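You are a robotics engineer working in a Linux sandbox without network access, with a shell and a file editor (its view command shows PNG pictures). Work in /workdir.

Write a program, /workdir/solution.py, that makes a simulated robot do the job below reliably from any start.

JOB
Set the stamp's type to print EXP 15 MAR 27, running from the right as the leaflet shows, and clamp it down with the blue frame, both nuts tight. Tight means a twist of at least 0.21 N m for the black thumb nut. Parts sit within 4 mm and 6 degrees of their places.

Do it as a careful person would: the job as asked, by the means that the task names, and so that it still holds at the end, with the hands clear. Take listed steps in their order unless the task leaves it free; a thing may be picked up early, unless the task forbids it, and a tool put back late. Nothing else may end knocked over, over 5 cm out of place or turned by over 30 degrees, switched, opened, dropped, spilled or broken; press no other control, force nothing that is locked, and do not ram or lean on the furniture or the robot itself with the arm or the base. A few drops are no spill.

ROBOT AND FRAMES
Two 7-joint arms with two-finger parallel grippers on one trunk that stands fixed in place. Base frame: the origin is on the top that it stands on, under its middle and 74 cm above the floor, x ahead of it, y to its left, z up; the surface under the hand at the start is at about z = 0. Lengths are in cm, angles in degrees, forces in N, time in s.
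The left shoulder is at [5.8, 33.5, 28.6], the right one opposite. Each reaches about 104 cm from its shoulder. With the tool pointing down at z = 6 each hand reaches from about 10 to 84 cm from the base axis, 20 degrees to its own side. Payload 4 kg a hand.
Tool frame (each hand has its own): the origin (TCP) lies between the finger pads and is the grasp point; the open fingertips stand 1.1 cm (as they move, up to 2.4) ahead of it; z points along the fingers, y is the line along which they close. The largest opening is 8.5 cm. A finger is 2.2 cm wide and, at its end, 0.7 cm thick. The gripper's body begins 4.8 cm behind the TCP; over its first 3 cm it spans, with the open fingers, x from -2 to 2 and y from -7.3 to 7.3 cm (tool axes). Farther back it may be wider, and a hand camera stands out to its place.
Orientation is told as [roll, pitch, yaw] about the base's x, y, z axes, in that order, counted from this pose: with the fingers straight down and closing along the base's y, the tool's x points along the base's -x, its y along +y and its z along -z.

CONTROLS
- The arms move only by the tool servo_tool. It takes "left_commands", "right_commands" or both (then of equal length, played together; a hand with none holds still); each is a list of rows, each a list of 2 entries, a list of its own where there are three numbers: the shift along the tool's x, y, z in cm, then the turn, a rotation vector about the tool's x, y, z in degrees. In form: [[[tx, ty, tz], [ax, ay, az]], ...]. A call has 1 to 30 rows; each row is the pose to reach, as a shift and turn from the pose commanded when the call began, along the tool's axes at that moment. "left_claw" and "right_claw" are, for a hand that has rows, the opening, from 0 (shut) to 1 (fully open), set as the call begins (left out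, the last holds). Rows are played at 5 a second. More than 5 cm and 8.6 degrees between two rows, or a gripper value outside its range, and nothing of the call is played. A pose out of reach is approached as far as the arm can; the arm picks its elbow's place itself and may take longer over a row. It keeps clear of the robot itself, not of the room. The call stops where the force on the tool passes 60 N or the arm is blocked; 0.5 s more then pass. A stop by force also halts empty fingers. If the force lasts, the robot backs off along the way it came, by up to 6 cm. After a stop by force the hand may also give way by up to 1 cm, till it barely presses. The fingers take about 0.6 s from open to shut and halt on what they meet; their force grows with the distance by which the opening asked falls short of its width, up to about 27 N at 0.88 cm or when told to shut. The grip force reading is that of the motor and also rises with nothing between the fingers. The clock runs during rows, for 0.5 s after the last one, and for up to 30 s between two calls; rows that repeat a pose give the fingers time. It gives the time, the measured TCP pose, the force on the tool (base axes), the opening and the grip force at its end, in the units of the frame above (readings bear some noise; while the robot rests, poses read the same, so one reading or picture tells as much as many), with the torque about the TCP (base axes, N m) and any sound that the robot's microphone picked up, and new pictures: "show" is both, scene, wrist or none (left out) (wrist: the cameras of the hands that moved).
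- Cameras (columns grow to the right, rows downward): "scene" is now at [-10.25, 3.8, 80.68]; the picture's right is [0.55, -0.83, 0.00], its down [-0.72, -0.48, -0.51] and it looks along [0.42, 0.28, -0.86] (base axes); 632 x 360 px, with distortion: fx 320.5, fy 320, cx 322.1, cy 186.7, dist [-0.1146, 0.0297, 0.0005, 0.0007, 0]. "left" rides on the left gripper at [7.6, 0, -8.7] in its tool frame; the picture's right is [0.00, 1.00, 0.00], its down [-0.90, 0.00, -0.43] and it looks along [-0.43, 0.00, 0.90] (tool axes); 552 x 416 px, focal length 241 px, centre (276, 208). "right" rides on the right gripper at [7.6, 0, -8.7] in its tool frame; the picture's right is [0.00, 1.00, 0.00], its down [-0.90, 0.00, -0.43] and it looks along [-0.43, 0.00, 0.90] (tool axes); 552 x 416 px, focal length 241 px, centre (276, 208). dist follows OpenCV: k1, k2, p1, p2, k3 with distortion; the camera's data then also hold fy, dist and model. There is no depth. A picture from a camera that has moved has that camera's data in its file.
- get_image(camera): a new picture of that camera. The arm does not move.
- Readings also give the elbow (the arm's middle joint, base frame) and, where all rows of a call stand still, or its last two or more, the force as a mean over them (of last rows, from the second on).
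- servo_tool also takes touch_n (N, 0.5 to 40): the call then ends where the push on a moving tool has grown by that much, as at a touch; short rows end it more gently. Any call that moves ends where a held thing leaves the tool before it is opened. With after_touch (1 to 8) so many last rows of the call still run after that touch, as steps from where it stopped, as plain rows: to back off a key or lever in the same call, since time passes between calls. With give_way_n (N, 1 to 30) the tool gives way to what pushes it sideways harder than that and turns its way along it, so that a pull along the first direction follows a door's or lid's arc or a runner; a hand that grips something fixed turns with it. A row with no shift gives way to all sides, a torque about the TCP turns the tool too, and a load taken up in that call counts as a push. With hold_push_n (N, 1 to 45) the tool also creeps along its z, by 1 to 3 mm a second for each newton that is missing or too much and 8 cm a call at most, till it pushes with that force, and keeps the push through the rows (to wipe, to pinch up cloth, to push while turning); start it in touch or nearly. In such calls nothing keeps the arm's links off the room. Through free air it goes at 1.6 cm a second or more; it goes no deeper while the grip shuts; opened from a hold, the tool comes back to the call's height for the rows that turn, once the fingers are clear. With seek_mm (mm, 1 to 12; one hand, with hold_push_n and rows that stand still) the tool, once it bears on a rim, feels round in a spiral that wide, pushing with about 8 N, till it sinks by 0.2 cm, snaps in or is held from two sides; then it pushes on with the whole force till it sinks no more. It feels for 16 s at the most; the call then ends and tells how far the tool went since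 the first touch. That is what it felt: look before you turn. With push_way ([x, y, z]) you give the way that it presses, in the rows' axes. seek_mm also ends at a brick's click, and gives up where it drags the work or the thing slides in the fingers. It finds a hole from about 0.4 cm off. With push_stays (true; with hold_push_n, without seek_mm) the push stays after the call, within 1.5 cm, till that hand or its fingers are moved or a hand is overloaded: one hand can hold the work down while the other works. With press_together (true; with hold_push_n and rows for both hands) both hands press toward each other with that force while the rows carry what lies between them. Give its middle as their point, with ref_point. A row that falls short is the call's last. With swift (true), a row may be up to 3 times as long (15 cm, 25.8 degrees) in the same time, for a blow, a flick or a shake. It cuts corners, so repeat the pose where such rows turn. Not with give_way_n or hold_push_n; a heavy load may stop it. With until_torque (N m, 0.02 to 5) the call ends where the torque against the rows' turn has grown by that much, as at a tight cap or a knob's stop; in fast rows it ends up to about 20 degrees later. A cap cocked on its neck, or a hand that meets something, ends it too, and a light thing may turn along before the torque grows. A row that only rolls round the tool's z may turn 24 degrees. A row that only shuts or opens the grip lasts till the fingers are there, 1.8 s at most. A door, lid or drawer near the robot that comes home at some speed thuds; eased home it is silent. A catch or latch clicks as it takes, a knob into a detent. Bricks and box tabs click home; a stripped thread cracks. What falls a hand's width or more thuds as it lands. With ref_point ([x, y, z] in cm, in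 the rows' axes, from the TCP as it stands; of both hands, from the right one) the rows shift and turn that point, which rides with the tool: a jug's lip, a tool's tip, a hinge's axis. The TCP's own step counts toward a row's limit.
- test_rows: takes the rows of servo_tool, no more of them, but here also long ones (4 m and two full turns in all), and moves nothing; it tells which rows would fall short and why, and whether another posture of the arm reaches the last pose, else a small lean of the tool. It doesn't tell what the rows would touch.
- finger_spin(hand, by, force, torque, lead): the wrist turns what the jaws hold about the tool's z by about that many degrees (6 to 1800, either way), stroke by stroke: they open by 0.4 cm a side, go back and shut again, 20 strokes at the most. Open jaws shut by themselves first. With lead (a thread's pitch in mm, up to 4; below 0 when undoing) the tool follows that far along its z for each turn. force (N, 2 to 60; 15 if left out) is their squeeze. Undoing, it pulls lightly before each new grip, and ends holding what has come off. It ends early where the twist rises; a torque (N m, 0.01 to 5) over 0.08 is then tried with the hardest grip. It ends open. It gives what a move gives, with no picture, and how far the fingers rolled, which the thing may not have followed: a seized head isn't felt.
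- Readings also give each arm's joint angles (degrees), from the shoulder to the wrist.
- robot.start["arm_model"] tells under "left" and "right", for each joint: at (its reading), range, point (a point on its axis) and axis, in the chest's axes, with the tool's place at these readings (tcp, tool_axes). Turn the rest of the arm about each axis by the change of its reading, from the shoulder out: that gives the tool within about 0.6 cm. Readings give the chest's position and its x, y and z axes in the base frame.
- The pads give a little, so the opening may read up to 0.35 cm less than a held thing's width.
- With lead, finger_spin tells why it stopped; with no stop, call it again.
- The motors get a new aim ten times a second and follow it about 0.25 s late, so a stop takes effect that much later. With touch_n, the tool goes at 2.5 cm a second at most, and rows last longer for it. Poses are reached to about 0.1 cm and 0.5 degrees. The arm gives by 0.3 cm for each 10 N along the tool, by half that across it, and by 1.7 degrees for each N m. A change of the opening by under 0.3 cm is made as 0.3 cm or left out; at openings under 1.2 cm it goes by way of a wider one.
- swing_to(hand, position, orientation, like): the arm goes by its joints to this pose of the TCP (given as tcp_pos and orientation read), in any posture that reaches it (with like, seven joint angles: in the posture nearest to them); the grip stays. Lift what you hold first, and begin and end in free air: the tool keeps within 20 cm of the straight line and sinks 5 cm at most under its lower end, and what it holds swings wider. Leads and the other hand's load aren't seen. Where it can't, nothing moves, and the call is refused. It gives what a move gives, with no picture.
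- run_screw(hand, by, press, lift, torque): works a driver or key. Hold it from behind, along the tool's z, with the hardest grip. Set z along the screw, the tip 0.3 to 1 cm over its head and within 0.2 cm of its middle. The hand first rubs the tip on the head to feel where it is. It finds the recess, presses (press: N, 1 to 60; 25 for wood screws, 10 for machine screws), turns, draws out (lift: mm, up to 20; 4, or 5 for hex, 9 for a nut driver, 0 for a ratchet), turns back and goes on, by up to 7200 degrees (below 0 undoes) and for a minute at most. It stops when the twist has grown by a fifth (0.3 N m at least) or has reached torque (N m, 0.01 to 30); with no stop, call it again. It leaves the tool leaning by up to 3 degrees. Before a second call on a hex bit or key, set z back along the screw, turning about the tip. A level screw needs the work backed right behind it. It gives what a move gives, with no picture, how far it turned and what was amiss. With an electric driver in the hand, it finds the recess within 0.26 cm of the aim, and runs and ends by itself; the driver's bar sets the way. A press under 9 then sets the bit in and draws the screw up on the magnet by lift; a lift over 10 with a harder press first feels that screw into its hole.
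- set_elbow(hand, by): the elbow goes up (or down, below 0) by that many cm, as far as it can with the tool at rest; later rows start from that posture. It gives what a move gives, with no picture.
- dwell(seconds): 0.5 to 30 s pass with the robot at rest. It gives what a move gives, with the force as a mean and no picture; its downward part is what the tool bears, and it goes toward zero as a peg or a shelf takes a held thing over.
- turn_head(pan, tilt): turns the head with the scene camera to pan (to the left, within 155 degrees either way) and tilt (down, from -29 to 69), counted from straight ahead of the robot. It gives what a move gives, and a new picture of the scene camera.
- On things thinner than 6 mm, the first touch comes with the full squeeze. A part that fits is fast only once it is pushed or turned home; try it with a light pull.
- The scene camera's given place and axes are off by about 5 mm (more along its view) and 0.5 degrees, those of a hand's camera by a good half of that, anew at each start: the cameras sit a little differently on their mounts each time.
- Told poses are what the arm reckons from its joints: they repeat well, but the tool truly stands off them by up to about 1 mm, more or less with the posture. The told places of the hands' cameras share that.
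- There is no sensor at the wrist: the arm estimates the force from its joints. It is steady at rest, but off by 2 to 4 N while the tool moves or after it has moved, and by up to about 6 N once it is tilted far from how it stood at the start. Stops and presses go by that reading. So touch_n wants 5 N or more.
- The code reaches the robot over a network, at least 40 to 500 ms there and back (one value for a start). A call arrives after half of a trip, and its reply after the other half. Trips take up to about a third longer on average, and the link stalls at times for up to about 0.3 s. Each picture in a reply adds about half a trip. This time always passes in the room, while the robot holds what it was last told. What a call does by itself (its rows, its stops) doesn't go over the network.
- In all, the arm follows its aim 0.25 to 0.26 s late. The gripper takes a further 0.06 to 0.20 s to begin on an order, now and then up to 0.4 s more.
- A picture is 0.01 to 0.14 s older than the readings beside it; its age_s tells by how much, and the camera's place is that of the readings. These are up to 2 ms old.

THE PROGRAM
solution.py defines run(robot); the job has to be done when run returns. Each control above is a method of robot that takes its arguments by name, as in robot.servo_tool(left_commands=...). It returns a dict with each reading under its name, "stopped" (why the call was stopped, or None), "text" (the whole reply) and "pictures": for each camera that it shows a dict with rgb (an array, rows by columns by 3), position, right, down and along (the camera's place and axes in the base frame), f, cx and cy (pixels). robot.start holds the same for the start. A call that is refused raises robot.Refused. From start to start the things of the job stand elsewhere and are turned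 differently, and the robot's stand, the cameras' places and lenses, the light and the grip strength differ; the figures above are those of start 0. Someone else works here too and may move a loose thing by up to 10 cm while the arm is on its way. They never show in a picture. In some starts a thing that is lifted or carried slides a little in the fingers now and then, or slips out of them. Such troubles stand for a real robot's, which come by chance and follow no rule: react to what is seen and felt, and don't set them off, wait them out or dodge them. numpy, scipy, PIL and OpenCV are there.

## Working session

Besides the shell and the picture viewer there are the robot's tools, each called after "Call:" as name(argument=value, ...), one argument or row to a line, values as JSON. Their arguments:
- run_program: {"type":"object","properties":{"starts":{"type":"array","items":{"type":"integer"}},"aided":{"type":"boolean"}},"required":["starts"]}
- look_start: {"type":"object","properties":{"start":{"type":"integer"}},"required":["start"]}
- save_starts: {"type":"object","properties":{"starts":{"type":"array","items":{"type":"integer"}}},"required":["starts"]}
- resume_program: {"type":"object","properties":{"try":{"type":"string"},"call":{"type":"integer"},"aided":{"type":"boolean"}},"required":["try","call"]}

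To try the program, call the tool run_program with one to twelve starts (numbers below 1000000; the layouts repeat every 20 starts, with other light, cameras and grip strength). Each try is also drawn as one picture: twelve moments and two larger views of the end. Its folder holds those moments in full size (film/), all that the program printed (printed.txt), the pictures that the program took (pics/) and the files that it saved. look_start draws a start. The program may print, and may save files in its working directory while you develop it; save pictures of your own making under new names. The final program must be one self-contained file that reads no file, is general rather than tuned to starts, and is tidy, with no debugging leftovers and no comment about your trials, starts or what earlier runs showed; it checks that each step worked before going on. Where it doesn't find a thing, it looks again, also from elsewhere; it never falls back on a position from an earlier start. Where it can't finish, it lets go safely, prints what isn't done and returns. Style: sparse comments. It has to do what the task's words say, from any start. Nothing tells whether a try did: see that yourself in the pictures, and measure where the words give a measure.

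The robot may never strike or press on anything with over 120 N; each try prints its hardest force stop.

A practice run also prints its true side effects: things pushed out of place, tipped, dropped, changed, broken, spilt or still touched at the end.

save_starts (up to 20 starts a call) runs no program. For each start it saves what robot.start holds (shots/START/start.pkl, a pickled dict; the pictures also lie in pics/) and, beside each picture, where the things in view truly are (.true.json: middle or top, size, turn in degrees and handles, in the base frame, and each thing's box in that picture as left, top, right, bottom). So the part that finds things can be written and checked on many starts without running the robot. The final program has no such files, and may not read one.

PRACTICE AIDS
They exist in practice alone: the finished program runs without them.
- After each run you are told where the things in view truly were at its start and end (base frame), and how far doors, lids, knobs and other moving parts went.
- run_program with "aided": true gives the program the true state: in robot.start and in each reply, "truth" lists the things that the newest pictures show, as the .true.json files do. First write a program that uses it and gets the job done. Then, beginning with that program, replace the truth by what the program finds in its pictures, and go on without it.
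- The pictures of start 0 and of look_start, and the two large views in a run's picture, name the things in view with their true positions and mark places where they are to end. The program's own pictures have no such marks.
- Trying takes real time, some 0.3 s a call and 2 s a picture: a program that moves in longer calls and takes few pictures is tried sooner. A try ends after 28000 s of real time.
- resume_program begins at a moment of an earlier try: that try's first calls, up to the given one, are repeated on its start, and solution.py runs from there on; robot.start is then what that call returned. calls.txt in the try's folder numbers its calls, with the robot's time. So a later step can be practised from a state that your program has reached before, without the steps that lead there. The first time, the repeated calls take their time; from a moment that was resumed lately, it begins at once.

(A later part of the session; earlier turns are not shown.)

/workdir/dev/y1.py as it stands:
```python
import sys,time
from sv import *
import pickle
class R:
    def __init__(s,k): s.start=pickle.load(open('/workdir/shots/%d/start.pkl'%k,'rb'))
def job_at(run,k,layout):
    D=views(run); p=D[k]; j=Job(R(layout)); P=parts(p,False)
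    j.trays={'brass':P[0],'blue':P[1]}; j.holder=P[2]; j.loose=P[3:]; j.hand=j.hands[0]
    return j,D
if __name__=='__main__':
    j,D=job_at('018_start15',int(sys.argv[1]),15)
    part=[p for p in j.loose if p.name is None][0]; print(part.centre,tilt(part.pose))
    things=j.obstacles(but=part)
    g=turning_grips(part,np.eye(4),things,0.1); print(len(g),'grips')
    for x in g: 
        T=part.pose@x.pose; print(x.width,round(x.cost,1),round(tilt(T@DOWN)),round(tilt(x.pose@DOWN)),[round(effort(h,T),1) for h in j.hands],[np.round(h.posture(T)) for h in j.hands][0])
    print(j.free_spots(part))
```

```bash
cd /workdir/dev; cat a_core.py c_plan.py
```

```text
"""Sets the date stamp's type, clamps it with the blue frame and tightens both nuts.

Lengths are in cm, angles in degrees; poses are 4 x 4 matrices in the base frame.
"""
from collections import namedtuple
from functools import lru_cache, partial
from itertools import product

import cv2
import numpy as np
from scipy.ndimage import gaussian_filter1d
from scipy.spatial import ConvexHull
from scipy.spatial.transform import Rotation


class Failed(Exception):
    """A step can't be done."""


class Mishap(Exception):
    """A part isn't where it should be, in the hand or on the table."""


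# ---------------------------------------------------------------- geometry

def wrap(angle):
    return (angle + 180.0) % 360.0 - 180.0


def turn(x=0.0, y=0.0, z=0.0):
    T = np.eye(4)
    T[:3, :3] = cv2.Rodrigues(np.radians([x, y, z]))[0]
    return T


def shift(x=0.0, y=0.0, z=0.0):
    T = np.eye(4)
    T[:3, 3] = x, y, z
    return T


def inv(T):
    return np.linalg.inv(T)


def apply(T, points):
    return np.asarray(points, float) @ T[:3, :3].T + T[:3, 3]


def rotvec(T):
    return Rotation.from_matrix(T[:3, :3]).as_rotvec(degrees=True)


def bearing(v):
    return np.degrees(np.arctan2(v[1], v[0]))


def gap(A, B):
    return np.linalg.norm(A[:3, 3] - B[:3, 3])


def angle(A, B):
    return np.linalg.norm(rotvec(inv(A) @ B))


def tilt(T):
    return np.degrees(np.arccos(np.clip(T[2, 2], -1, 1)))


def raised(T, height):
    return shift(z=height) @ T


def over(T, height):
    """The tool pose at that height, or higher, from which open fingers come down to T."""
    way = np.array([0, 0, 1.0]) - T[2, 1] * T[:3, 1]
    return shift(*(way * max(0, height - T[2, 3]) / way[2])) @ T


# ---------------------------------------------------------------- arms

DOWN = turn(x=180)
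UPPER_ARM, FOREARM, WRIST_TO_TCP = 42.08, 31.43, 30.95
NEAREST, FARTHEST = 25.2, 72.0
ROW_TIME = 0.2


def tip_length(opening):
    """How far the fingertips stand ahead of the TCP."""
    return np.sqrt(5.72 ** 2 - (opening / 2 - 0.54) ** 2) - 3.3


def lean_and_heading(T):
    axis = np.cross([0, 0, -1.0], T[:3, 2])
    size = np.linalg.norm(axis)
    lean = axis / max(size, 1e-9) * np.degrees(np.arctan2(size, -T[2, 2]))
    return lean, bearing((turn(*-lean) @ T)[:3, 0])


class Hand:
    def __init__(self, robot, name):
        self.robot, self.name = robot, name
        self.side = 1 if name == 'left' else -1
        axis = robot.start['arm_model'][name]['point'][0]
        self.shoulder = np.add(robot.start['chest position'], [axis[0], axis[1], 0])
        self.mount, self.mount_support = None, 0.0
        self.parked = False
        self.read(robot.start)
        self.aim = self.pose

    def read(self, reply):
        angles = reply[self.name + '_orientation']
        self.pose = shift(*reply[self.name + '_tcp_pos'])
        self.pose[:3, :3] = Rotation.from_euler('xyz', angles, degrees=True).as_matrix() @ np.diag([-1, 1, -1])
        self.opening = reply[self.name + '_opening']
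        self.force = np.array(reply[self.name + '_contact_force'])
        self.stopped = reply['stopped']
        return reply

    def reach(self, T):
        return T[:3, 3] - WRIST_TO_TCP * T[:3, 2] - self.shoulder

    def posture(self, T):
        """Joint angles for this tool pose with the elbow straight up."""
        w = self.reach(T)
        d, a, b = np.linalg.norm(w), UPPER_ARM, FOREARM
        bend = 180 - np.degrees(np.arccos(np.clip((a * a + b * b - d * d) / (2 * a * b), -1, 1)))
        lift = np.degrees(np.arccos(w[2] / d) - np.arccos(np.clip((a * a + d * d - b * b) / (2 * a * d), -1, 1)))
        W = inv(turn(z=bearing(w)) @ turn(y=lift + bend)) @ T
        twist, pitch = bearing(W[:2, 2]), np.degrees(np.arccos(np.clip(W[2, 2], -1, 1)))
        roll = wrap(bearing([-W[2, 0], W[2, 1]]) - 180)
        return [-self.side * bearing(w), lift, 0.0, bend, self.side * twist, pitch, self.side * roll]

    def strain(self, T):
        """A cost that grows toward the arm's limits; infinite beyond them."""
        d, q = np.linalg.norm(self.reach(T)), self.posture(T)
        if not NEAREST <= d <= FARTHEST or abs(q[6]) > 160 or not 8 < q[5] < 112 or abs(q[4]) > 110:
            return np.inf
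        return max(0, d - 69.5) + max(0, 27 - d) + abs(q[6]) / 60

    def between(self, A, B, fractions):
        """Poses on the way from A to B that keep the wrist within its ranges."""
        (lean_a, head_a), (lean_b, head_b) = lean_and_heading(A), lean_and_heading(B)
        az_a, az_b = bearing(self.reach(A)), bearing(self.reach(B))
        sweep = wrap(head_b - az_b) - wrap(head_a - az_a) + az_b - az_a
        if abs(wrap(sweep)) < 30:
            sweep = wrap(sweep)
        nearest = min(NEAREST + 0.5, np.linalg.norm(self.reach(A)), np.linalg.norm(self.reach(B)))
        poses = []
        for s in fractions:
            T = shift(*(A[:3, 3] * (1 - s) + B[:3, 3] * s))
            T = T @ turn(*(lean_a * (1 - s) + lean_b * s)) @ turn(z=head_a + sweep * s) @ DOWN
            w = self.reach(T)
            if np.linalg.norm(w) < nearest:
                T[:2, 3] += w[:2] * (np.sqrt(nearest ** 2 - w[2] ** 2) / np.linalg.norm(w[:2]) - 1)
            poses.append(T)
        return poses

    def path(self, A, B, speed, eased):
        probe = self.between(A, B, np.linspace(0, 1, 9))
        steps = [inv(P) @ Q for P, Q in zip(probe, probe[1:])]
        rows = 8 * max(max(np.linalg.norm(S[:3, 3]) / (speed * ROW_TIME), np.linalg.norm(rotvec(S)) / 7.5)
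                       for S in steps)
        count = int(np.ceil(rows * (1.3 if eased else 1.0) + 1e-6))
        s = np.arange(1, count + 1) / count
        return self.between(A, B, s - 0.045 * np.sin(2 * np.pi * s) if eased else s)

    def rows(self, poses):
        steps = [inv(self.aim) @ T for T in poses]
        return [[S[:3, 3].tolist(), rotvec(S).tolist()] for S in steps]

    def play(self, poses, opening=None, **options):
        """Plays the poses as rows; tells whether they ran to the end."""
        self.parked = False
        if opening is not None:
            options[self.name + '_claw'] = float(np.clip(opening / 8.5, 0, 1))
        for k in range(0, len(poses), 22):
            part = poses[k:k + 22]
            reply = self.read(self.robot.servo_tool(**{self.name + '_commands': self.rows(part)}, **options))
            if self.stopped or gap(self.pose, part[-1]) > 1.0 or 'out of reach' in reply['text']:
                self.aim = self.pose
                return False
            self.aim = part[-1]
        return True

    def move(self, *goals, speed=20.0, hold=1, **options):
        poses = []
        for A, B in zip((self.aim,) + goals, goals):
            poses += self.path(A, B, speed, eased=speed > 5)
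        return self.play(poses + [goals[-1]] * hold, **options) and gap(self.pose, goals[-1]) < 0.6

    def grip(self, opening):
        return self.play([self.aim] * 2, opening)

    def trim(self, goal):
        """Takes out what the arm stands off the goal, sideways first of all."""
        for _ in range(2):
            error = goal[:3, 3] - self.pose[:3, 3]
            if np.abs(error * [1, 1, 0.5]).max() < 0.075:
                break
            if not self.play([shift(*error) @ self.aim] * 2):
                return False
        self.aim = goal
        return gap(self.pose, goal) < 0.3

    def look(self):
        return self.read(self.robot.servo_tool(**{self.name + '_commands': self.rows([self.aim])}, show='wrist'))

    def feel(self, goal, force=6.0, speed=1.0):
        """Creeps toward the goal; tells whether something was met on the way."""
        return not self.play(self.path(self.aim, goal, speed, eased=False), touch_n=force)

    def can_follow(self, goals):
        poses = [T for A, B in zip([self.aim] + goals, goals) for T in self.between(A, B, [0.34, 0.67, 1.0])]
        reply = self.robot.test_rows(**{self.name + '_commands': self.rows(poses)})
        return 'would fall short' not in reply['text']

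    def swing(self, T):
        angles = Rotation.from_matrix(T[:3, :3] @ np.diag([-1, 1, -1])).as_euler('xyz', degrees=True)
        try:
            self.read(self.robot.swing_to(hand=self.name, position=T[:3, 3].tolist(), orientation=angles.tolist(),
                                          like=[float(q) for q in self.posture(T)]))
        except self.robot.Refused:
            return False
        self.parked = False
        self.aim = self.pose
        return not self.stopped and gap(self.pose, T) < 1.0

    def park(self):
        """Folds the arm up over its own base, clear of the work and the other arm."""
        if self.parked:
            return
        high = raised(self.aim, max(0, 20 - self.aim[2, 3]))
        if high[0, 3] > 40:
            high = raised(high, max(0, 36 - high[2, 3]))
            self.move(high)
            high = shift(x=40 - high[0, 3]) @ high
        if gap(high, self.aim) > 0.1:
            self.move(high)
        rest = shift(*self.shoulder) @ turn(z=-10) @ shift(32, 0, 33) @ DOWN @ turn(y=30)
        self.parked = self.swing(rest) or self.move(rest)


# ---------------------------------------------------------------- grips and plans

TRAVEL, CARRY = 8.7, 6.0  # heights of the empty hand's TCP and of a carried part's lowest corner
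Grip = namedtuple('Grip', 'pose width cost')
Plan = namedtuple('Plan', 'hand grip goal opening')


def grip_at(tips, width, cost):
    """The grip whose shut fingertips have this pose in the part's frame."""
    return Grip(tips @ DOWN @ shift(z=-tip_length(width)), width, cost)


def top_grips(shape):
    """Grips from above that leave room to put the part into its place."""
    grips = []
    for lean, flip in product(range(-24, 25, 3), (0, 180)):
        cos, sin = np.cos(np.radians(lean)), np.sin(np.radians(lean))
        attitude, corner = turn(y=-lean) @ turn(z=flip), 1.1 * abs(sin)
        if shape is FRAME:
            grips += [grip_at(shift(x, 0, z + corner * (z > 0)) @ attitude, 4.0, abs(lean) + abs(x) + 10 * (z + 0.3))
                      for x in (0, -4, 4) for z in (-0.3, 0.12)]
        elif shape is NUT:
            grips += [grip_at(turn(z=yaw) @ shift(z=0.35 + corner) @ attitude, 2.75, abs(lean)) for yaw in (0, 45, 90, 135)]
        else:
            # The pads must not overhang toward the piece that was set before.
            x = min(0, shape.size[0] / 2 - 0.15 - 1.1 * cos - 1.45 * max(0, -sin / cos))
            grips.append(grip_at(shift(x, 0, 1.45 + corner) @ attitude, 1.6, abs(lean)))
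    return grips


def rescue_grips(frame):
    """The attitude that a leaning frame keeps between level fingers, and such grips on its width or on a rail."""
    roll = np.arctan2(frame.pose[2, 1], frame.pose[2, 2])
    attitude, slope = turn(x=np.degrees(roll)), abs(np.sin(roll))
    holds = [(x, -0.25 * np.sin(roll), 4 * np.cos(roll) + 0.5 * slope) for x in (0, -4, 4, -8, 8, -10.4, 10.4) if slope < 0.5]
    holds += [(x, y, 1.1) for x in (0, -5, 5) for y in (-1.45, 1.45) if slope < 0.09]
    return attitude, [grip_at(inv(attitude) @ shift(x, y, 0.12 - 2 * slope + 0.02 * abs(lean)) @ turn(y=lean) @ turn(z=flip),
                              width, abs(x) + abs(lean) + 4 * abs(y))
                      for (x, y, width), lean, flip in product(holds, range(-12, 13, 4), (0, 180))]


def faces(shape):
    """Pairs of opposite faces: their middle, with y from one to the other, and how far apart they are."""
    width, _, height = shape.size
    if shape is NUT:
        return [(shift(z=0.9) @ turn(z=yaw), 2.75) for yaw in (0, 45, 90, 135)] + [(shift(z=0.7) @ turn(x=90), 1.4)]
    return [(shift(z=0.6 + height / 2), 1.6), (shift(z=0.6), 2.2),
            (shift(z=height / 2) @ turn(z=90), width), (shift(z=height / 2) @ turn(x=90), height)]


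def workable(T):
    return T[2, 2] < -0.45 and abs(T[2, 1]) < 0.55


WRIST = Shape([box(2, 10.8, -4.6, 4.6, -13, -7.3), disc(4.6, -26, -8.6, sides=8), disc(7, -37, -26, sides=8)])


@lru_cache(maxsize=None)
def hand_points(opening):
    """Points all over the gripper, its camera and the wrist, in the tool frame."""
    solids = gripper_solids(opening) + WRIST.solids
    points = list(solids)
    for k, solid in enumerate(solids):
        pairs = {tuple(sorted(pair)) for face in ConvexHull(solid).simplices for pair in zip(face, np.roll(face, 1))}
        points.append(pieces(solid[np.array(list(pairs))], 0.9 if k < 4 else 2.5 if k < 11 else 5.0).reshape(-1, 3))
    return np.vstack(points)


def finger_room(T, width, things, margin):
    """How much wider than the part the fingers can open at this pose."""
    room, way_down = 0.0, [over(T, T[2, 3] + height) for height in ((0, 1, 2, 3) if abs(T[2, 1]) > 0.1 else (0,))]
    for slack in (0.3, 1.4, 2.8, 4.0):
        if any(clearance(apply(pose, hand_points(round(width + slack, 1))), things) < margin for pose in way_down):
            break
        room = slack
    if room and things and Part(WRIST, T).distance(np.vstack([thing.corners for thing in things])).min() < 0.3:
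        return 0.0
    return room


def turning_grips(part, attitude, things, margin):
    """Grips that suit the part both as it lies and when it is set down in that attitude."""
    shape, grips = part.shape, []
    own, set_down = [Part(shape, shift(z=50))], shape.standing(attitude, (0, 0, 0))
    holds = sorted(product((0.8, 0.5, 0.25, 0.0, -0.2), (0, -0.5, 0.5)), key=lambda hold: abs(hold[1]) / 3 - hold[0])
    for (face, width), lean, flip in product(faces(shape), np.arange(0, 360, 7.5), (0, 180)):
        centred = face @ turn(y=lean) @ turn(z=flip)
        ends = [pose @ centred @ DOWN for pose in (part.pose, set_down)]
        if not all(map(workable, ends)):
            continue
        shut = hand_points(round(width + 0.3, 1))
        for depth, side in holds:
            cost = 10 * (0.8 - depth) + 3 * abs(side) + sum(tilt(T @ DOWN) ** 2 for T in ends) / 800
            grip = grip_at(centred @ shift(side, 0, -depth), width, cost)
            if (apply(set_down @ grip.pose, shut)[:, 2].min() > 0.2 and clearance(apply(own[0].pose @ grip.pose, shut), own) > 0.08
                    and finger_room(part.pose @ grip.pose, width, things, margin) > 1):
                grips.append(grip)
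                break
    return grips


def lifted(part, grip, height=CARRY):
    """The tool pose that holds the part at carrying height over this place."""
    T = part.pose @ grip.pose
    return raised(T, max(height - part.corners[:, 2].min(), TRAVEL - T[2, 3], 1.5))


def effort(hand, T):
    return max(hand.strain(T), hand.strain(over(T, TRAVEL + 1))) if workable(T) else np.inf


def plans(hands, busy, part, grips, goals, things, margin=0.1):
    """Ways to move the part to one of the goals (pairs of a pose and a cost), the easiest first."""
    takes, widest = [], 1.4 if part.shape is FRAME else 2.8
    for grip in grips:
        T = part.pose @ grip.pose
        efforts = [(effort(hand, T) + 3 * (hand is not busy), hand) for hand in hands]
        if min(cost for cost, _ in efforts) < np.inf and (room := finger_room(T, grip.width, things, margin)) > 1:
            takes += [(cost + grip.cost + 8 / room, hand, grip, min(room, widest)) for cost, hand in efforts if cost < np.inf]
    takes.sort(key=lambda take: take[0])
    options = [(cost + extra + effort(hand, goal @ grip.pose), Plan(hand, grip, goal, grip.width + room))
               for cost, hand, grip, room in takes[:max(30, 3000 // max(1, len(goals)))] for goal, extra in goals]
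    for cost, plan in sorted(options, key=lambda option: option[0]):
        if cost == np.inf:
            return
        way = plan.hand.between(lifted(part, plan.grip), lifted(part.at(plan.goal), plan.grip), np.linspace(0, 1, 7))
        load = apply(inv(plan.grip.pose), part.shape.edges.reshape(-1, 3))
        if (finger_room(plan.goal @ plan.grip.pose, plan.grip.width, things, 0.1) > 1
                and all(clearance(apply(T, load), things) > 0.3 for T in way)):
            yield plan
```

```bash
cd /workdir/dev; cat d_bench.py; cat z4.py; cat fm.sh fl.sh
```

```text
# ---------------------------------------------------------------- knowing the table

def obstacle(solid):
    return Part(Shape([solid]), np.eye(4))


class Bench:
    """What is known of the things on the table, and the looks that keep it up to date."""

    def __init__(self, robot):
        self.robot = robot
        self.hands = [Hand(robot, 'left'), Hand(robot, 'right')]
        self.hand = None
        self.body = [obstacle(disc(7, 0, 80))] + [obstacle(disc(6, 0, 34) + hand.shoulder * [1, 1, 0]) for hand in self.hands]
        self.limits, self.trays, self.homes = [], {}, {}
        self.tray_support = {'brass': 0.15, 'blue': 0.15}
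        self.holder, self.fitted, self.loose = None, [], []
        self.clue = None

    def things(self, but=None):
        known = [*self.trays.values(), self.holder, *self.fitted, *self.loose]
        return [thing for thing in known if thing is not None and thing is not but]

    def obstacles(self, but=None):
        return self.things(but) + self.body + self.limits

    def in_bounds(self, point):
        return 4 < point[0] < 60 and all(limit.distance(point[None] * [1, 1, 0])[0] > 0 for limit in self.limits + self.body)

    def hand_view(self, hand, reply):
        picture = reply['pictures'][hand.name]
        if hand.mount is None or (hand.mount_support < 0.78 and hand.opening > 8.4):
            mount, support = calibrated_mount(picture, inv(hand.pose) @ told_camera(picture))
            if support >= hand.mount_support:
                hand.mount, hand.mount_support = mount, support
        return View(picture, hand.pose @ hand.mount, hand.pose, hand.opening)

    def look(self):
        return self.hand_view(self.hand, self.hand.look())

    def overview(self, pan=0, down=66):
        for hand in self.hands:
            hand.park()
        picture = self.robot.turn_head(pan=pan, tilt=down)['pictures']['scene']
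        return View(picture, told_camera(picture))

    def travel(self, hand, goal, opening):
        """Takes the empty hand over everything to the goal."""
        for other in self.hands:
            if other is not hand:
                other.park()
        self.hand = hand
        way = [over(hand.aim, TRAVEL), goal]
        if hand.parked or not hand.can_follow(way):
            if not hand.parked:
                hand.move(raised(hand.aim, max(0.1, 20 - hand.aim[2, 3])))
            way = [goal]
            if not (hand.swing(raised(goal, max(0, 20 - goal[2, 3]))) and hand.can_follow(way)):
                return False
        return hand.move(*way, opening=opening)

    def view_of(self, point, distance=21.0, headings=range(0, 360, 30)):
        """A picture from a hand camera nearly above the point; None where neither hand gets there."""
        options = []
        for hand, heading, pitch, roll in product(self.hands, headings, (0, 10, -10, 20, -20, 32), (0, 12, -12, 24, -24)):
            T = shift(*point) @ turn(z=heading) @ turn(y=pitch) @ turn(x=roll) @ DOWN @ shift(0.2 * distance - 7.6, 0, 8.7 - distance)
            cost = hand.strain(T) + (abs(pitch - 5) + abs(roll)) / 5 + 3 * (hand is not self.hand)
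            if cost < np.inf and T[2, 3] > TRAVEL:
                options.append((cost, hand, T))
        tried = []
        for _, hand, T in sorted(options, key=lambda option: option[0]):
            if len(tried) < 5 and not like_any(hand, T, tried) and clearance(apply(T, hand_points(8.5)), self.obstacles()) > 0.9:
                if self.travel(hand, T, 8.5):
                    return self.look()
                tried.append((hand, T))
        return None

    def views_round(self, point, distance, headings):
        """Pictures of the point from up to three sides."""
        first = self.view_of(point, distance, headings)
        if first is None:
            return []
        views, hand, middle = [first], self.hand, self.hand.aim
        for side in (1, -1):
            for ahead, aside in ((4, 6), (0, 6), (-3, 5), (4, 3), (-4, 2)):
                T = middle @ shift(ahead, side * aside)
                T = raised(T, max(0, TRAVEL - T[2, 3]))
                free = hand.strain(T) < np.inf and clearance(apply(T, hand_points(8.5)), self.obstacles()) > 0.9
                if free and hand.can_follow([T]) and hand.move(T):
                    views.append(self.look())
                    break
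        return views

    def chart(self, view):
        """Takes the trays, and the leaflet as a thing to keep off, from an overview."""
        blobs = [blob for blob in view.blobs(('brown', 'blue', 'brass'), 1.0, 150)
                 if 10 < blob.centre[0] < 42 and abs(blob.centre[1]) < 60 and blob.width > 9 and blob.length < 34]
        if len(blobs) < 2:
            return False
        blobs = sorted(blobs, key=lambda blob: -blob.area)[:2]
        type_tray, clamp_tray = sorted(blobs, key=lambda blob: blob.length / blob.width)
        lane = np.stack(np.broadcast_arrays(np.arange(-10, 10.0), np.array([[2.5], [-2.5]]), 2.3), axis=2)
        left, right = view.sample(view.layers['blue'], apply(clamp_tray.pose, lane)).sum(axis=1)
        self.trays = {'brass': Part(TYPE_TRAY, type_tray.pose), 'blue': Part(CLAMP_TRAY, clamp_tray.pose @ turn(z=180 * (right > left)))}
        low, high = sorted(blob.centre[1] for blob in blobs)
        front = max(blob.outline[:, 0].max() for blob in blobs)
        prints = [blob.outline for blob in view.blobs(('red', 'blue'), 1.0, 0.5)
                  if front < blob.centre[0] < 75 and low - 15 < blob.centre[1] < high + 10]
        (x, y0, _), (_, y1, _) = (np.vstack(prints).min(axis=0), np.vstack(prints).max(axis=0)) if prints else ((46, low, 0), (0, high, 0))
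        self.limits = [obstacle(np.r_[box(x - 4.5, 80, y0 - 6, y1 + 6, -1, 0), box(x + 12, 80, y0 - 6, y1 + 6, 27, 28)]),
                       obstacle(box(61, 99, -99, 99, -1, 99)),
                       obstacle(box(-99, 99, high + 29, 99, -1, 99)), obstacle(box(-99, 99, -99, low - 29, -1, 99))]
        return True

    def survey(self):
        for hand in self.hands:
            self.hand_view(hand, self.robot.start)
        for pan, down in ((0, 66), (0, 58), (25, 62), (-25, 62)):
            view = self.overview(pan, down)
            if self.chart(view):
                return self.find_holder(view)
        raise Failed("the two trays aren't to be seen")

    def measure_tray(self, view, material):
        tray = self.trays[material]
        shown = view.shows(apply(tray.pose, tray.shape.edges.mean(axis=1))).mean()
        if view.overlooks(tray.centre, 4):
            fits = [fit_edges([view], tray.at(tray.pose @ turn(z=yaw)), (2, 2, 0.01, 0.01, 0.01, 5), reaches)
                    for yaw in ((0, 90) if tray.shape is TYPE_TRAY else (0,)) for reaches in ((22, 14, 8, 5, 3, 2), (5, 3, 2))]
            tray, support = max(fits, key=lambda fit: fit[1])
            note('tray', material, tray.centre, bearing(tray.pose[:, 0]), support, shown)
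            if support * shown > min(0.45, self.tray_support[material]):
                self.trays[material], self.tray_support[material] = tray, support * shown

    def framed(self):
        return any(part.shape is FRAME for part in self.fitted)

    def holder_shape(self):
        return CLAMPED if self.framed() else HOLDER

    def shift_holder(self, holder):
        for part in self.fitted:
            part.pose = holder.pose @ inv(self.holder.pose) @ part.pose
        self.holder = Part(HOLDER, holder.pose)

    def measure_holder(self, view, held=()):
        """Takes the holder's exact pose from the view; tells whether it was near where it stood."""
        level = Part(self.holder_shape(), raised(self.holder.pose, -self.holder.pose[2, 3]))
        near, far = (fit_edges([view], level, (0.3, 0.3, 0.08, 0.01, 0.01, 1.5), reaches, [*self.fitted, *held])
                     for reaches in ((2.5, 2, 1.5), (6, 4, 3, 2, 1.5)))
        holder, support = far if far[1] > near[1] + 0.02 else near
        note('holder', holder.pose[:3, 3], bearing(holder.pose[:, 0]), support)
        if support > 0.45:
            self.shift_holder(holder)
        return support > 0.45

    def find_holder(self, overview):
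        strips = [blob for blob in overview.blobs(('red',), 1.2, 0.8) if self.in_bounds(blob.centre) and blob.length < 15]
        strips.sort(key=lambda blob: -blob.length)
        first, second = (tray.centre for tray in self.trays.values())
        places = [blob.centre for blob in strips[:2]] + [first + (second - first) * share for share in (0.5, 0.7, 0.3)]
        for place in places * 2:
            view = self.view_of(place, 23.0)
            for strip in view.blobs(('red',), 1.2, 1.5) if view else ():
                if not self.in_bounds(strip.centre):
                    continue
                fits = []
                for yaw, along, across in product((0, 180), np.array([0, -1, 1]) * (12 - strip.length) / 2, (2.4, 2.9)):
                    holder = Part(self.holder_shape(), strip.pose @ turn(z=yaw) @ shift(along, across))
                    inside = [part.at(holder.pose @ inv(self.holder.pose) @ part.pose) for part in self.fitted]
                    fits.append(fit_edges([view], holder, (1, 1, 0.08, 0.01, 0.01, 4), (8, 5, 3, 2, 1.5), inside))
                holder, support = max(fits, key=lambda fit: fit[1])
                note('found holder', holder.pose[:3, 3], bearing(holder.pose[:, 0]), sorted(round(fit[1], 2) for fit in fits))
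                if support > 0.55:
                    return self.shift_holder(holder)
        raise Failed("the type holder isn't to be found")

    def confirm(self, view, part, spread=LEVEL):
        """The part as the view shows it near its pose; None if it isn't there."""
        others = self.things(but=part)
        spread = np.multiply(spread, [1] * 5 + [0.001 if part.shape is NUT else 1])
        patches = [Patch(view, part.shape.material, part.centre, part.shape.radius + 1.2, others)]
        fits = [settle([view], patches, start, spread, others) for start in (part, fit_outline(patches, part, spread))]
        seen, merit = max(fits, key=lambda fit: fit[1])
        note('confirm', part.name, seen.name, seen.centre, seen.centre - part.centre, angle(seen.pose, part.pose), merit)
        return seen if merit > 0.7 and np.linalg.norm(seen.centre - part.centre) < 1.2 else None

    def admit(self, part):
        if part.shape in (FRAME, NUT):
            part.name = 'frame' if part.shape is FRAME else 'nut'
        if part.shape is FRAME and tilt(part.pose) > 90:
            part.pose = part.pose @ shift(z=0.5) @ turn(x=180)
        if part.shape is NUT and 1 < tilt(part.pose) < 179:
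            part.pose = part.pose @ turn(z=bearing(part.pose[2, :2]))
        self.loose = [known for known in self.loose if known.name != part.name or part.name in (None, 'nut')] + [part]
        if part.name and tilt(part.pose) < 5:
            self.homes.setdefault(part.name, part.pose)

    def perch(self, view, point):
        """The point, or where its line of sight first nears something higher that a part could lie on."""
        ray = point + np.outer(np.arange(4.0, -0.01, -0.1), (view.eye - point) / (view.eye[2] - point[2]))
        hits = np.flatnonzero(np.min([thing.distance(ray) for thing in self.things()], axis=0) < 0)
        return ray[max(0, hits[0] - 8)] if len(hits) else point

    def take_stock(self, view, material):
        """Checks the known parts of this material that the view shows, and adds the others."""
        shapes = SHAPES[material]
        for part in [part for part in self.loose if part.shape in shapes and view.overlooks(part.centre, 2)]:
            seen = self.confirm(view, part)
            self.loose.remove(part)
            if seen and seen.name == part.name:
                self.loose.append(seen)
        tried, doubtful = [], []
        least, most = (15, 150) if material == 'blue' else (1.2, 40)
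        layers = ('hole', 'black') if material == 'black' else (material,)
        for _ in range(16):
            known = [thing for thing in self.things() if thing.shape in shapes]
            blobs = [blob for layer in layers for blob in view.blobs((layer,), 1.8, least, known)
                     if blob.area < most and blob.width > 0.8 and self.in_bounds(blob.centre) and view.overlooks(blob.centre, 1.2)
                     and all(np.linalg.norm(blob.centre - point) > 0.6 for point in tried)]
            if not blobs:
                break
            blob = min(blobs, key=lambda blob: np.linalg.norm(blob.centre - view.eye))
            tried.append(blob.centre)
            blob.centre = self.perch(view, blob.centre)
            part, merit = recognise([view], shapes, blob.centre, self.things())
            note('blob', blob.centre, blob.area, part and (part.name, part.centre, bearing(part.pose[:, 0]), tilt(part.pose)), merit)
            # A frame that has left its place may lean, which a single picture doesn't tell.
            if merit > 0.96 and tilt(part.pose) < 1 and (part.name or material == 'black' or (material == 'blue' and 'frame' not in self.homes)):
                self.admit(part)
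            elif merit > (0.25 if material == 'blue' else 0.5):
                doubtful.append((merit, blob))
        return [blob for _, blob in sorted(doubtful, key=lambda item: -item[0])]

    def inspect(self, blob, material):
        """Takes a part's pose, however it lies, from several close views."""
        if any(thing.shape.material == material and thing.distance(blob.centre[None])[0] < 0.1 for thing in self.things()):
            return
        across = bearing(blob.pose[:, 1]) + np.array([0, 25, -25, 180, 155, 205])
        views = self.views_round(blob.centre, *((23.0, across) if material == 'blue' else (18.0, range(0, 360, 30))))
        part, merit = recognise(views, SHAPES[material], blob.centre, self.things())
        note('inspect', len(views), part and (part.name, part.centre, bearing(part.pose[:, 0]), tilt(part.pose)), merit)
        if merit > 0.62:
            self.admit(part)

    def places_to_look(self, material):
        """Points to look at for a missing part, the likeliest first, with the headings to look with."""
        anyhow = range(0, 360, 30)
        if self.clue is not None:
            clue, self.clue = self.clue, None
            yield np.r_[clue[:2], 2], anyhow
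        tray = self.trays['brass' if material == 'brass' else 'blue']
        across = bearing(tray.pose[:, 1]) + np.array([0, 180, 20, -20, 160, 200])
        for offset in (0, 5, -5):
            yield apply(tray.pose, [offset, 0, 2]), anyhow if material == 'brass' else across
        known = [thing for thing in self.things() if thing.shape.material == material]
        blobs = [blob for blob in self.overview().blobs((material,), 1.5, 1.0, known) if self.in_bounds(blob.centre)]
        for blob in sorted(blobs, key=lambda blob: abs(np.log(blob.area / (60 if material == 'blue' else 6))))[:5]:
            yield blob.centre, anyhow
        low, high = sorted(tray.centre[1] for tray in self.trays.values())
        for x, y in product((28, 17, 37), np.arange(low - 8, high + 16, 16)):
            yield np.array([x, y, 2.0]), anyhow

    def search(self, place, headings, material):
        view = self.view_of(place, 22.0, headings)
        if view is None:
            return []
        for tray in self.trays:
            self.measure_tray(view, tray)
        if material == 'black' and not self.framed():
            self.take_stock(view, 'blue')
        return self.take_stock(view, material)

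    def known(self, material, name):
        """The loose part of that name, or else one that might be it."""
        parts = [part for part in self.loose if part.shape.material == material and part.name in (name, None)]
        return min(parts, key=lambda part: (part.name is None, tilt(part.pose) > 5, part.centre[0]), default=None)

    def find(self, material, name):
        places = self.places_to_look(material)
        while self.clue is not None or not self.known(material, name):
            place = next(places, None)
            if place is None:
                raise Failed("it isn't to be found")
            for blob in self.search(*place, material)[:3]:
                if material == 'brass' or not self.known(material, name):
                    self.inspect(blob, material)
        part = self.known(material, name)
        if part.shape is BLANK and part.pose[:3, 0] @ self.homes.get('EXP', part.pose)[:3, 0] < 0:
            part.pose = part.pose @ turn(z=180)  # it has no lettering to tell its way round, so it follows the other type
        return part


def like_any(hand, T, tried):
    return any(hand is other and angle(T, pose) < 10 and gap(T, pose) < 4 for other, pose in tried)
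from y1 import *
def fr(x,y,z,yaw,roll,pitch=0): return Part(FRAME,shift(x,y,z)@turn(z=yaw)@turn(y=pitch)@turn(x=roll)@shift(z=-.25),'frame')
def setup(run):
    D=views(run); s=int(run.split('start')[1]); j=Job(R(s%20)); j.chart(V(D[2])); j.hand=j.hands[0]; return D,j
if __name__=='__main__':
  for run in sys.argv[1:]:
    D,j=setup(run); seen=[]
    # frames as they were inspected
    import re
    L=open('/workdir/runs/%s/log.txt'%run).read().split('\n'); k=0; cases=[]
    for l in L:
        m=re.search(r'LOOK(\d+)',l)
        if m: k=int(m[1])
        m=re.search(r'inspect (\d) \(None \[(.*)\] (\S+) (\S+)\) (\S+)',l)
        if m and float(m[5])>.62 and any(t[0]=='FRAME' for t in D[min(k+1,len(D)-1)]['things'])+1 and sum(t[0] in('WORD','DIGIT','BLANK') and t[1][2,3]>1.2 for t in D[k]['things'])>=7:
            c=np.array(m[2].split(),float)
            if all(np.linalg.norm(c-o)>.4 for o in seen): seen.append(c); cases.append((k,int(m[1]),c))
    for k,n,c in cases:
        P=parts(D[k],False); j.trays={'brass':P[0],'blue':P[1]}; j.holder=P[2]; j.fitted=P[3:10]; j.loose=[p for p in P[10:] if p.shape is not FRAME]
        part,merit=recognise([V(D[i]) for i in range(k-n+1,k+1)],[FRAME],c,j.things())
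        if part is None: continue
        j.admit(part); t=time.time()
        goals=[(j.holder.pose @ shift(z=FRAME_SEAT + 0.6) @ turn(z=yaw),0) for yaw in (0, 180)]
        a=next(plans(j.hands,j.hand,part,top_grips(FRAME),goals,j.obstacles(but=part)),None) if tilt(part.pose)<30 else None
        b=next(j.restaging_plans(part),None)
        f=lambda p:p and (p.hand.name,apply(p.grip.pose,[0,0,tip_length(p.grip.width)]).round(2),round(p.grip.width,1),p.goal[:2,3].round(0))
        print(run,k,part.centre.round(1),'roll %.0f pitch %.0f'%(np.degrees(np.arcsin(part.pose[2,1])),np.degrees(np.arcsin(part.pose[2,0]))),'%.2f'%merit,'| direct',f(a),'| rescue',f(b),'%.1fs'%(time.time()-t))
        if not a and not b:
            j.loose.remove(part); j.travel=lambda *a:False; j.drag(part)
#!/bin/bash
# events from FAULT on, with the calls between a confirm and its outcome
awk -v k=${3:-1} '/FAULT/{n++} n>=k' /workdir/runs/$1/log.txt | awk '/\* confirm frame/{c=1} /mishap|gripped|lowered/{c=0} c||/^  [*T]/' | grep -v -E "\* (tray|line|holder|blob)|T (one|two|five|seven|march|expiry|blank) " | sed -e 's/ J\[.*E\[[^]]*\]//' -e 's/servo //' | head -$2 | cut -c1-165
#!/bin/bash
# fl.sh run n-lines [from-fault-index]
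awk -v k=${3:-1} '/FAULT/{n++} n>=k' /workdir/runs/$1/log.txt | grep -E "^\s+(\*|T)|LOOK|passed|blocked" | grep -v -E "\* tray|T (one|two|five|seven|march|expiry|blank) " | sed -e 's/ \[[^]]*\] F\[.*\] *LOOK/ LOOK/' -e 's/servo //' | head -$2 | cut -c1-150
```

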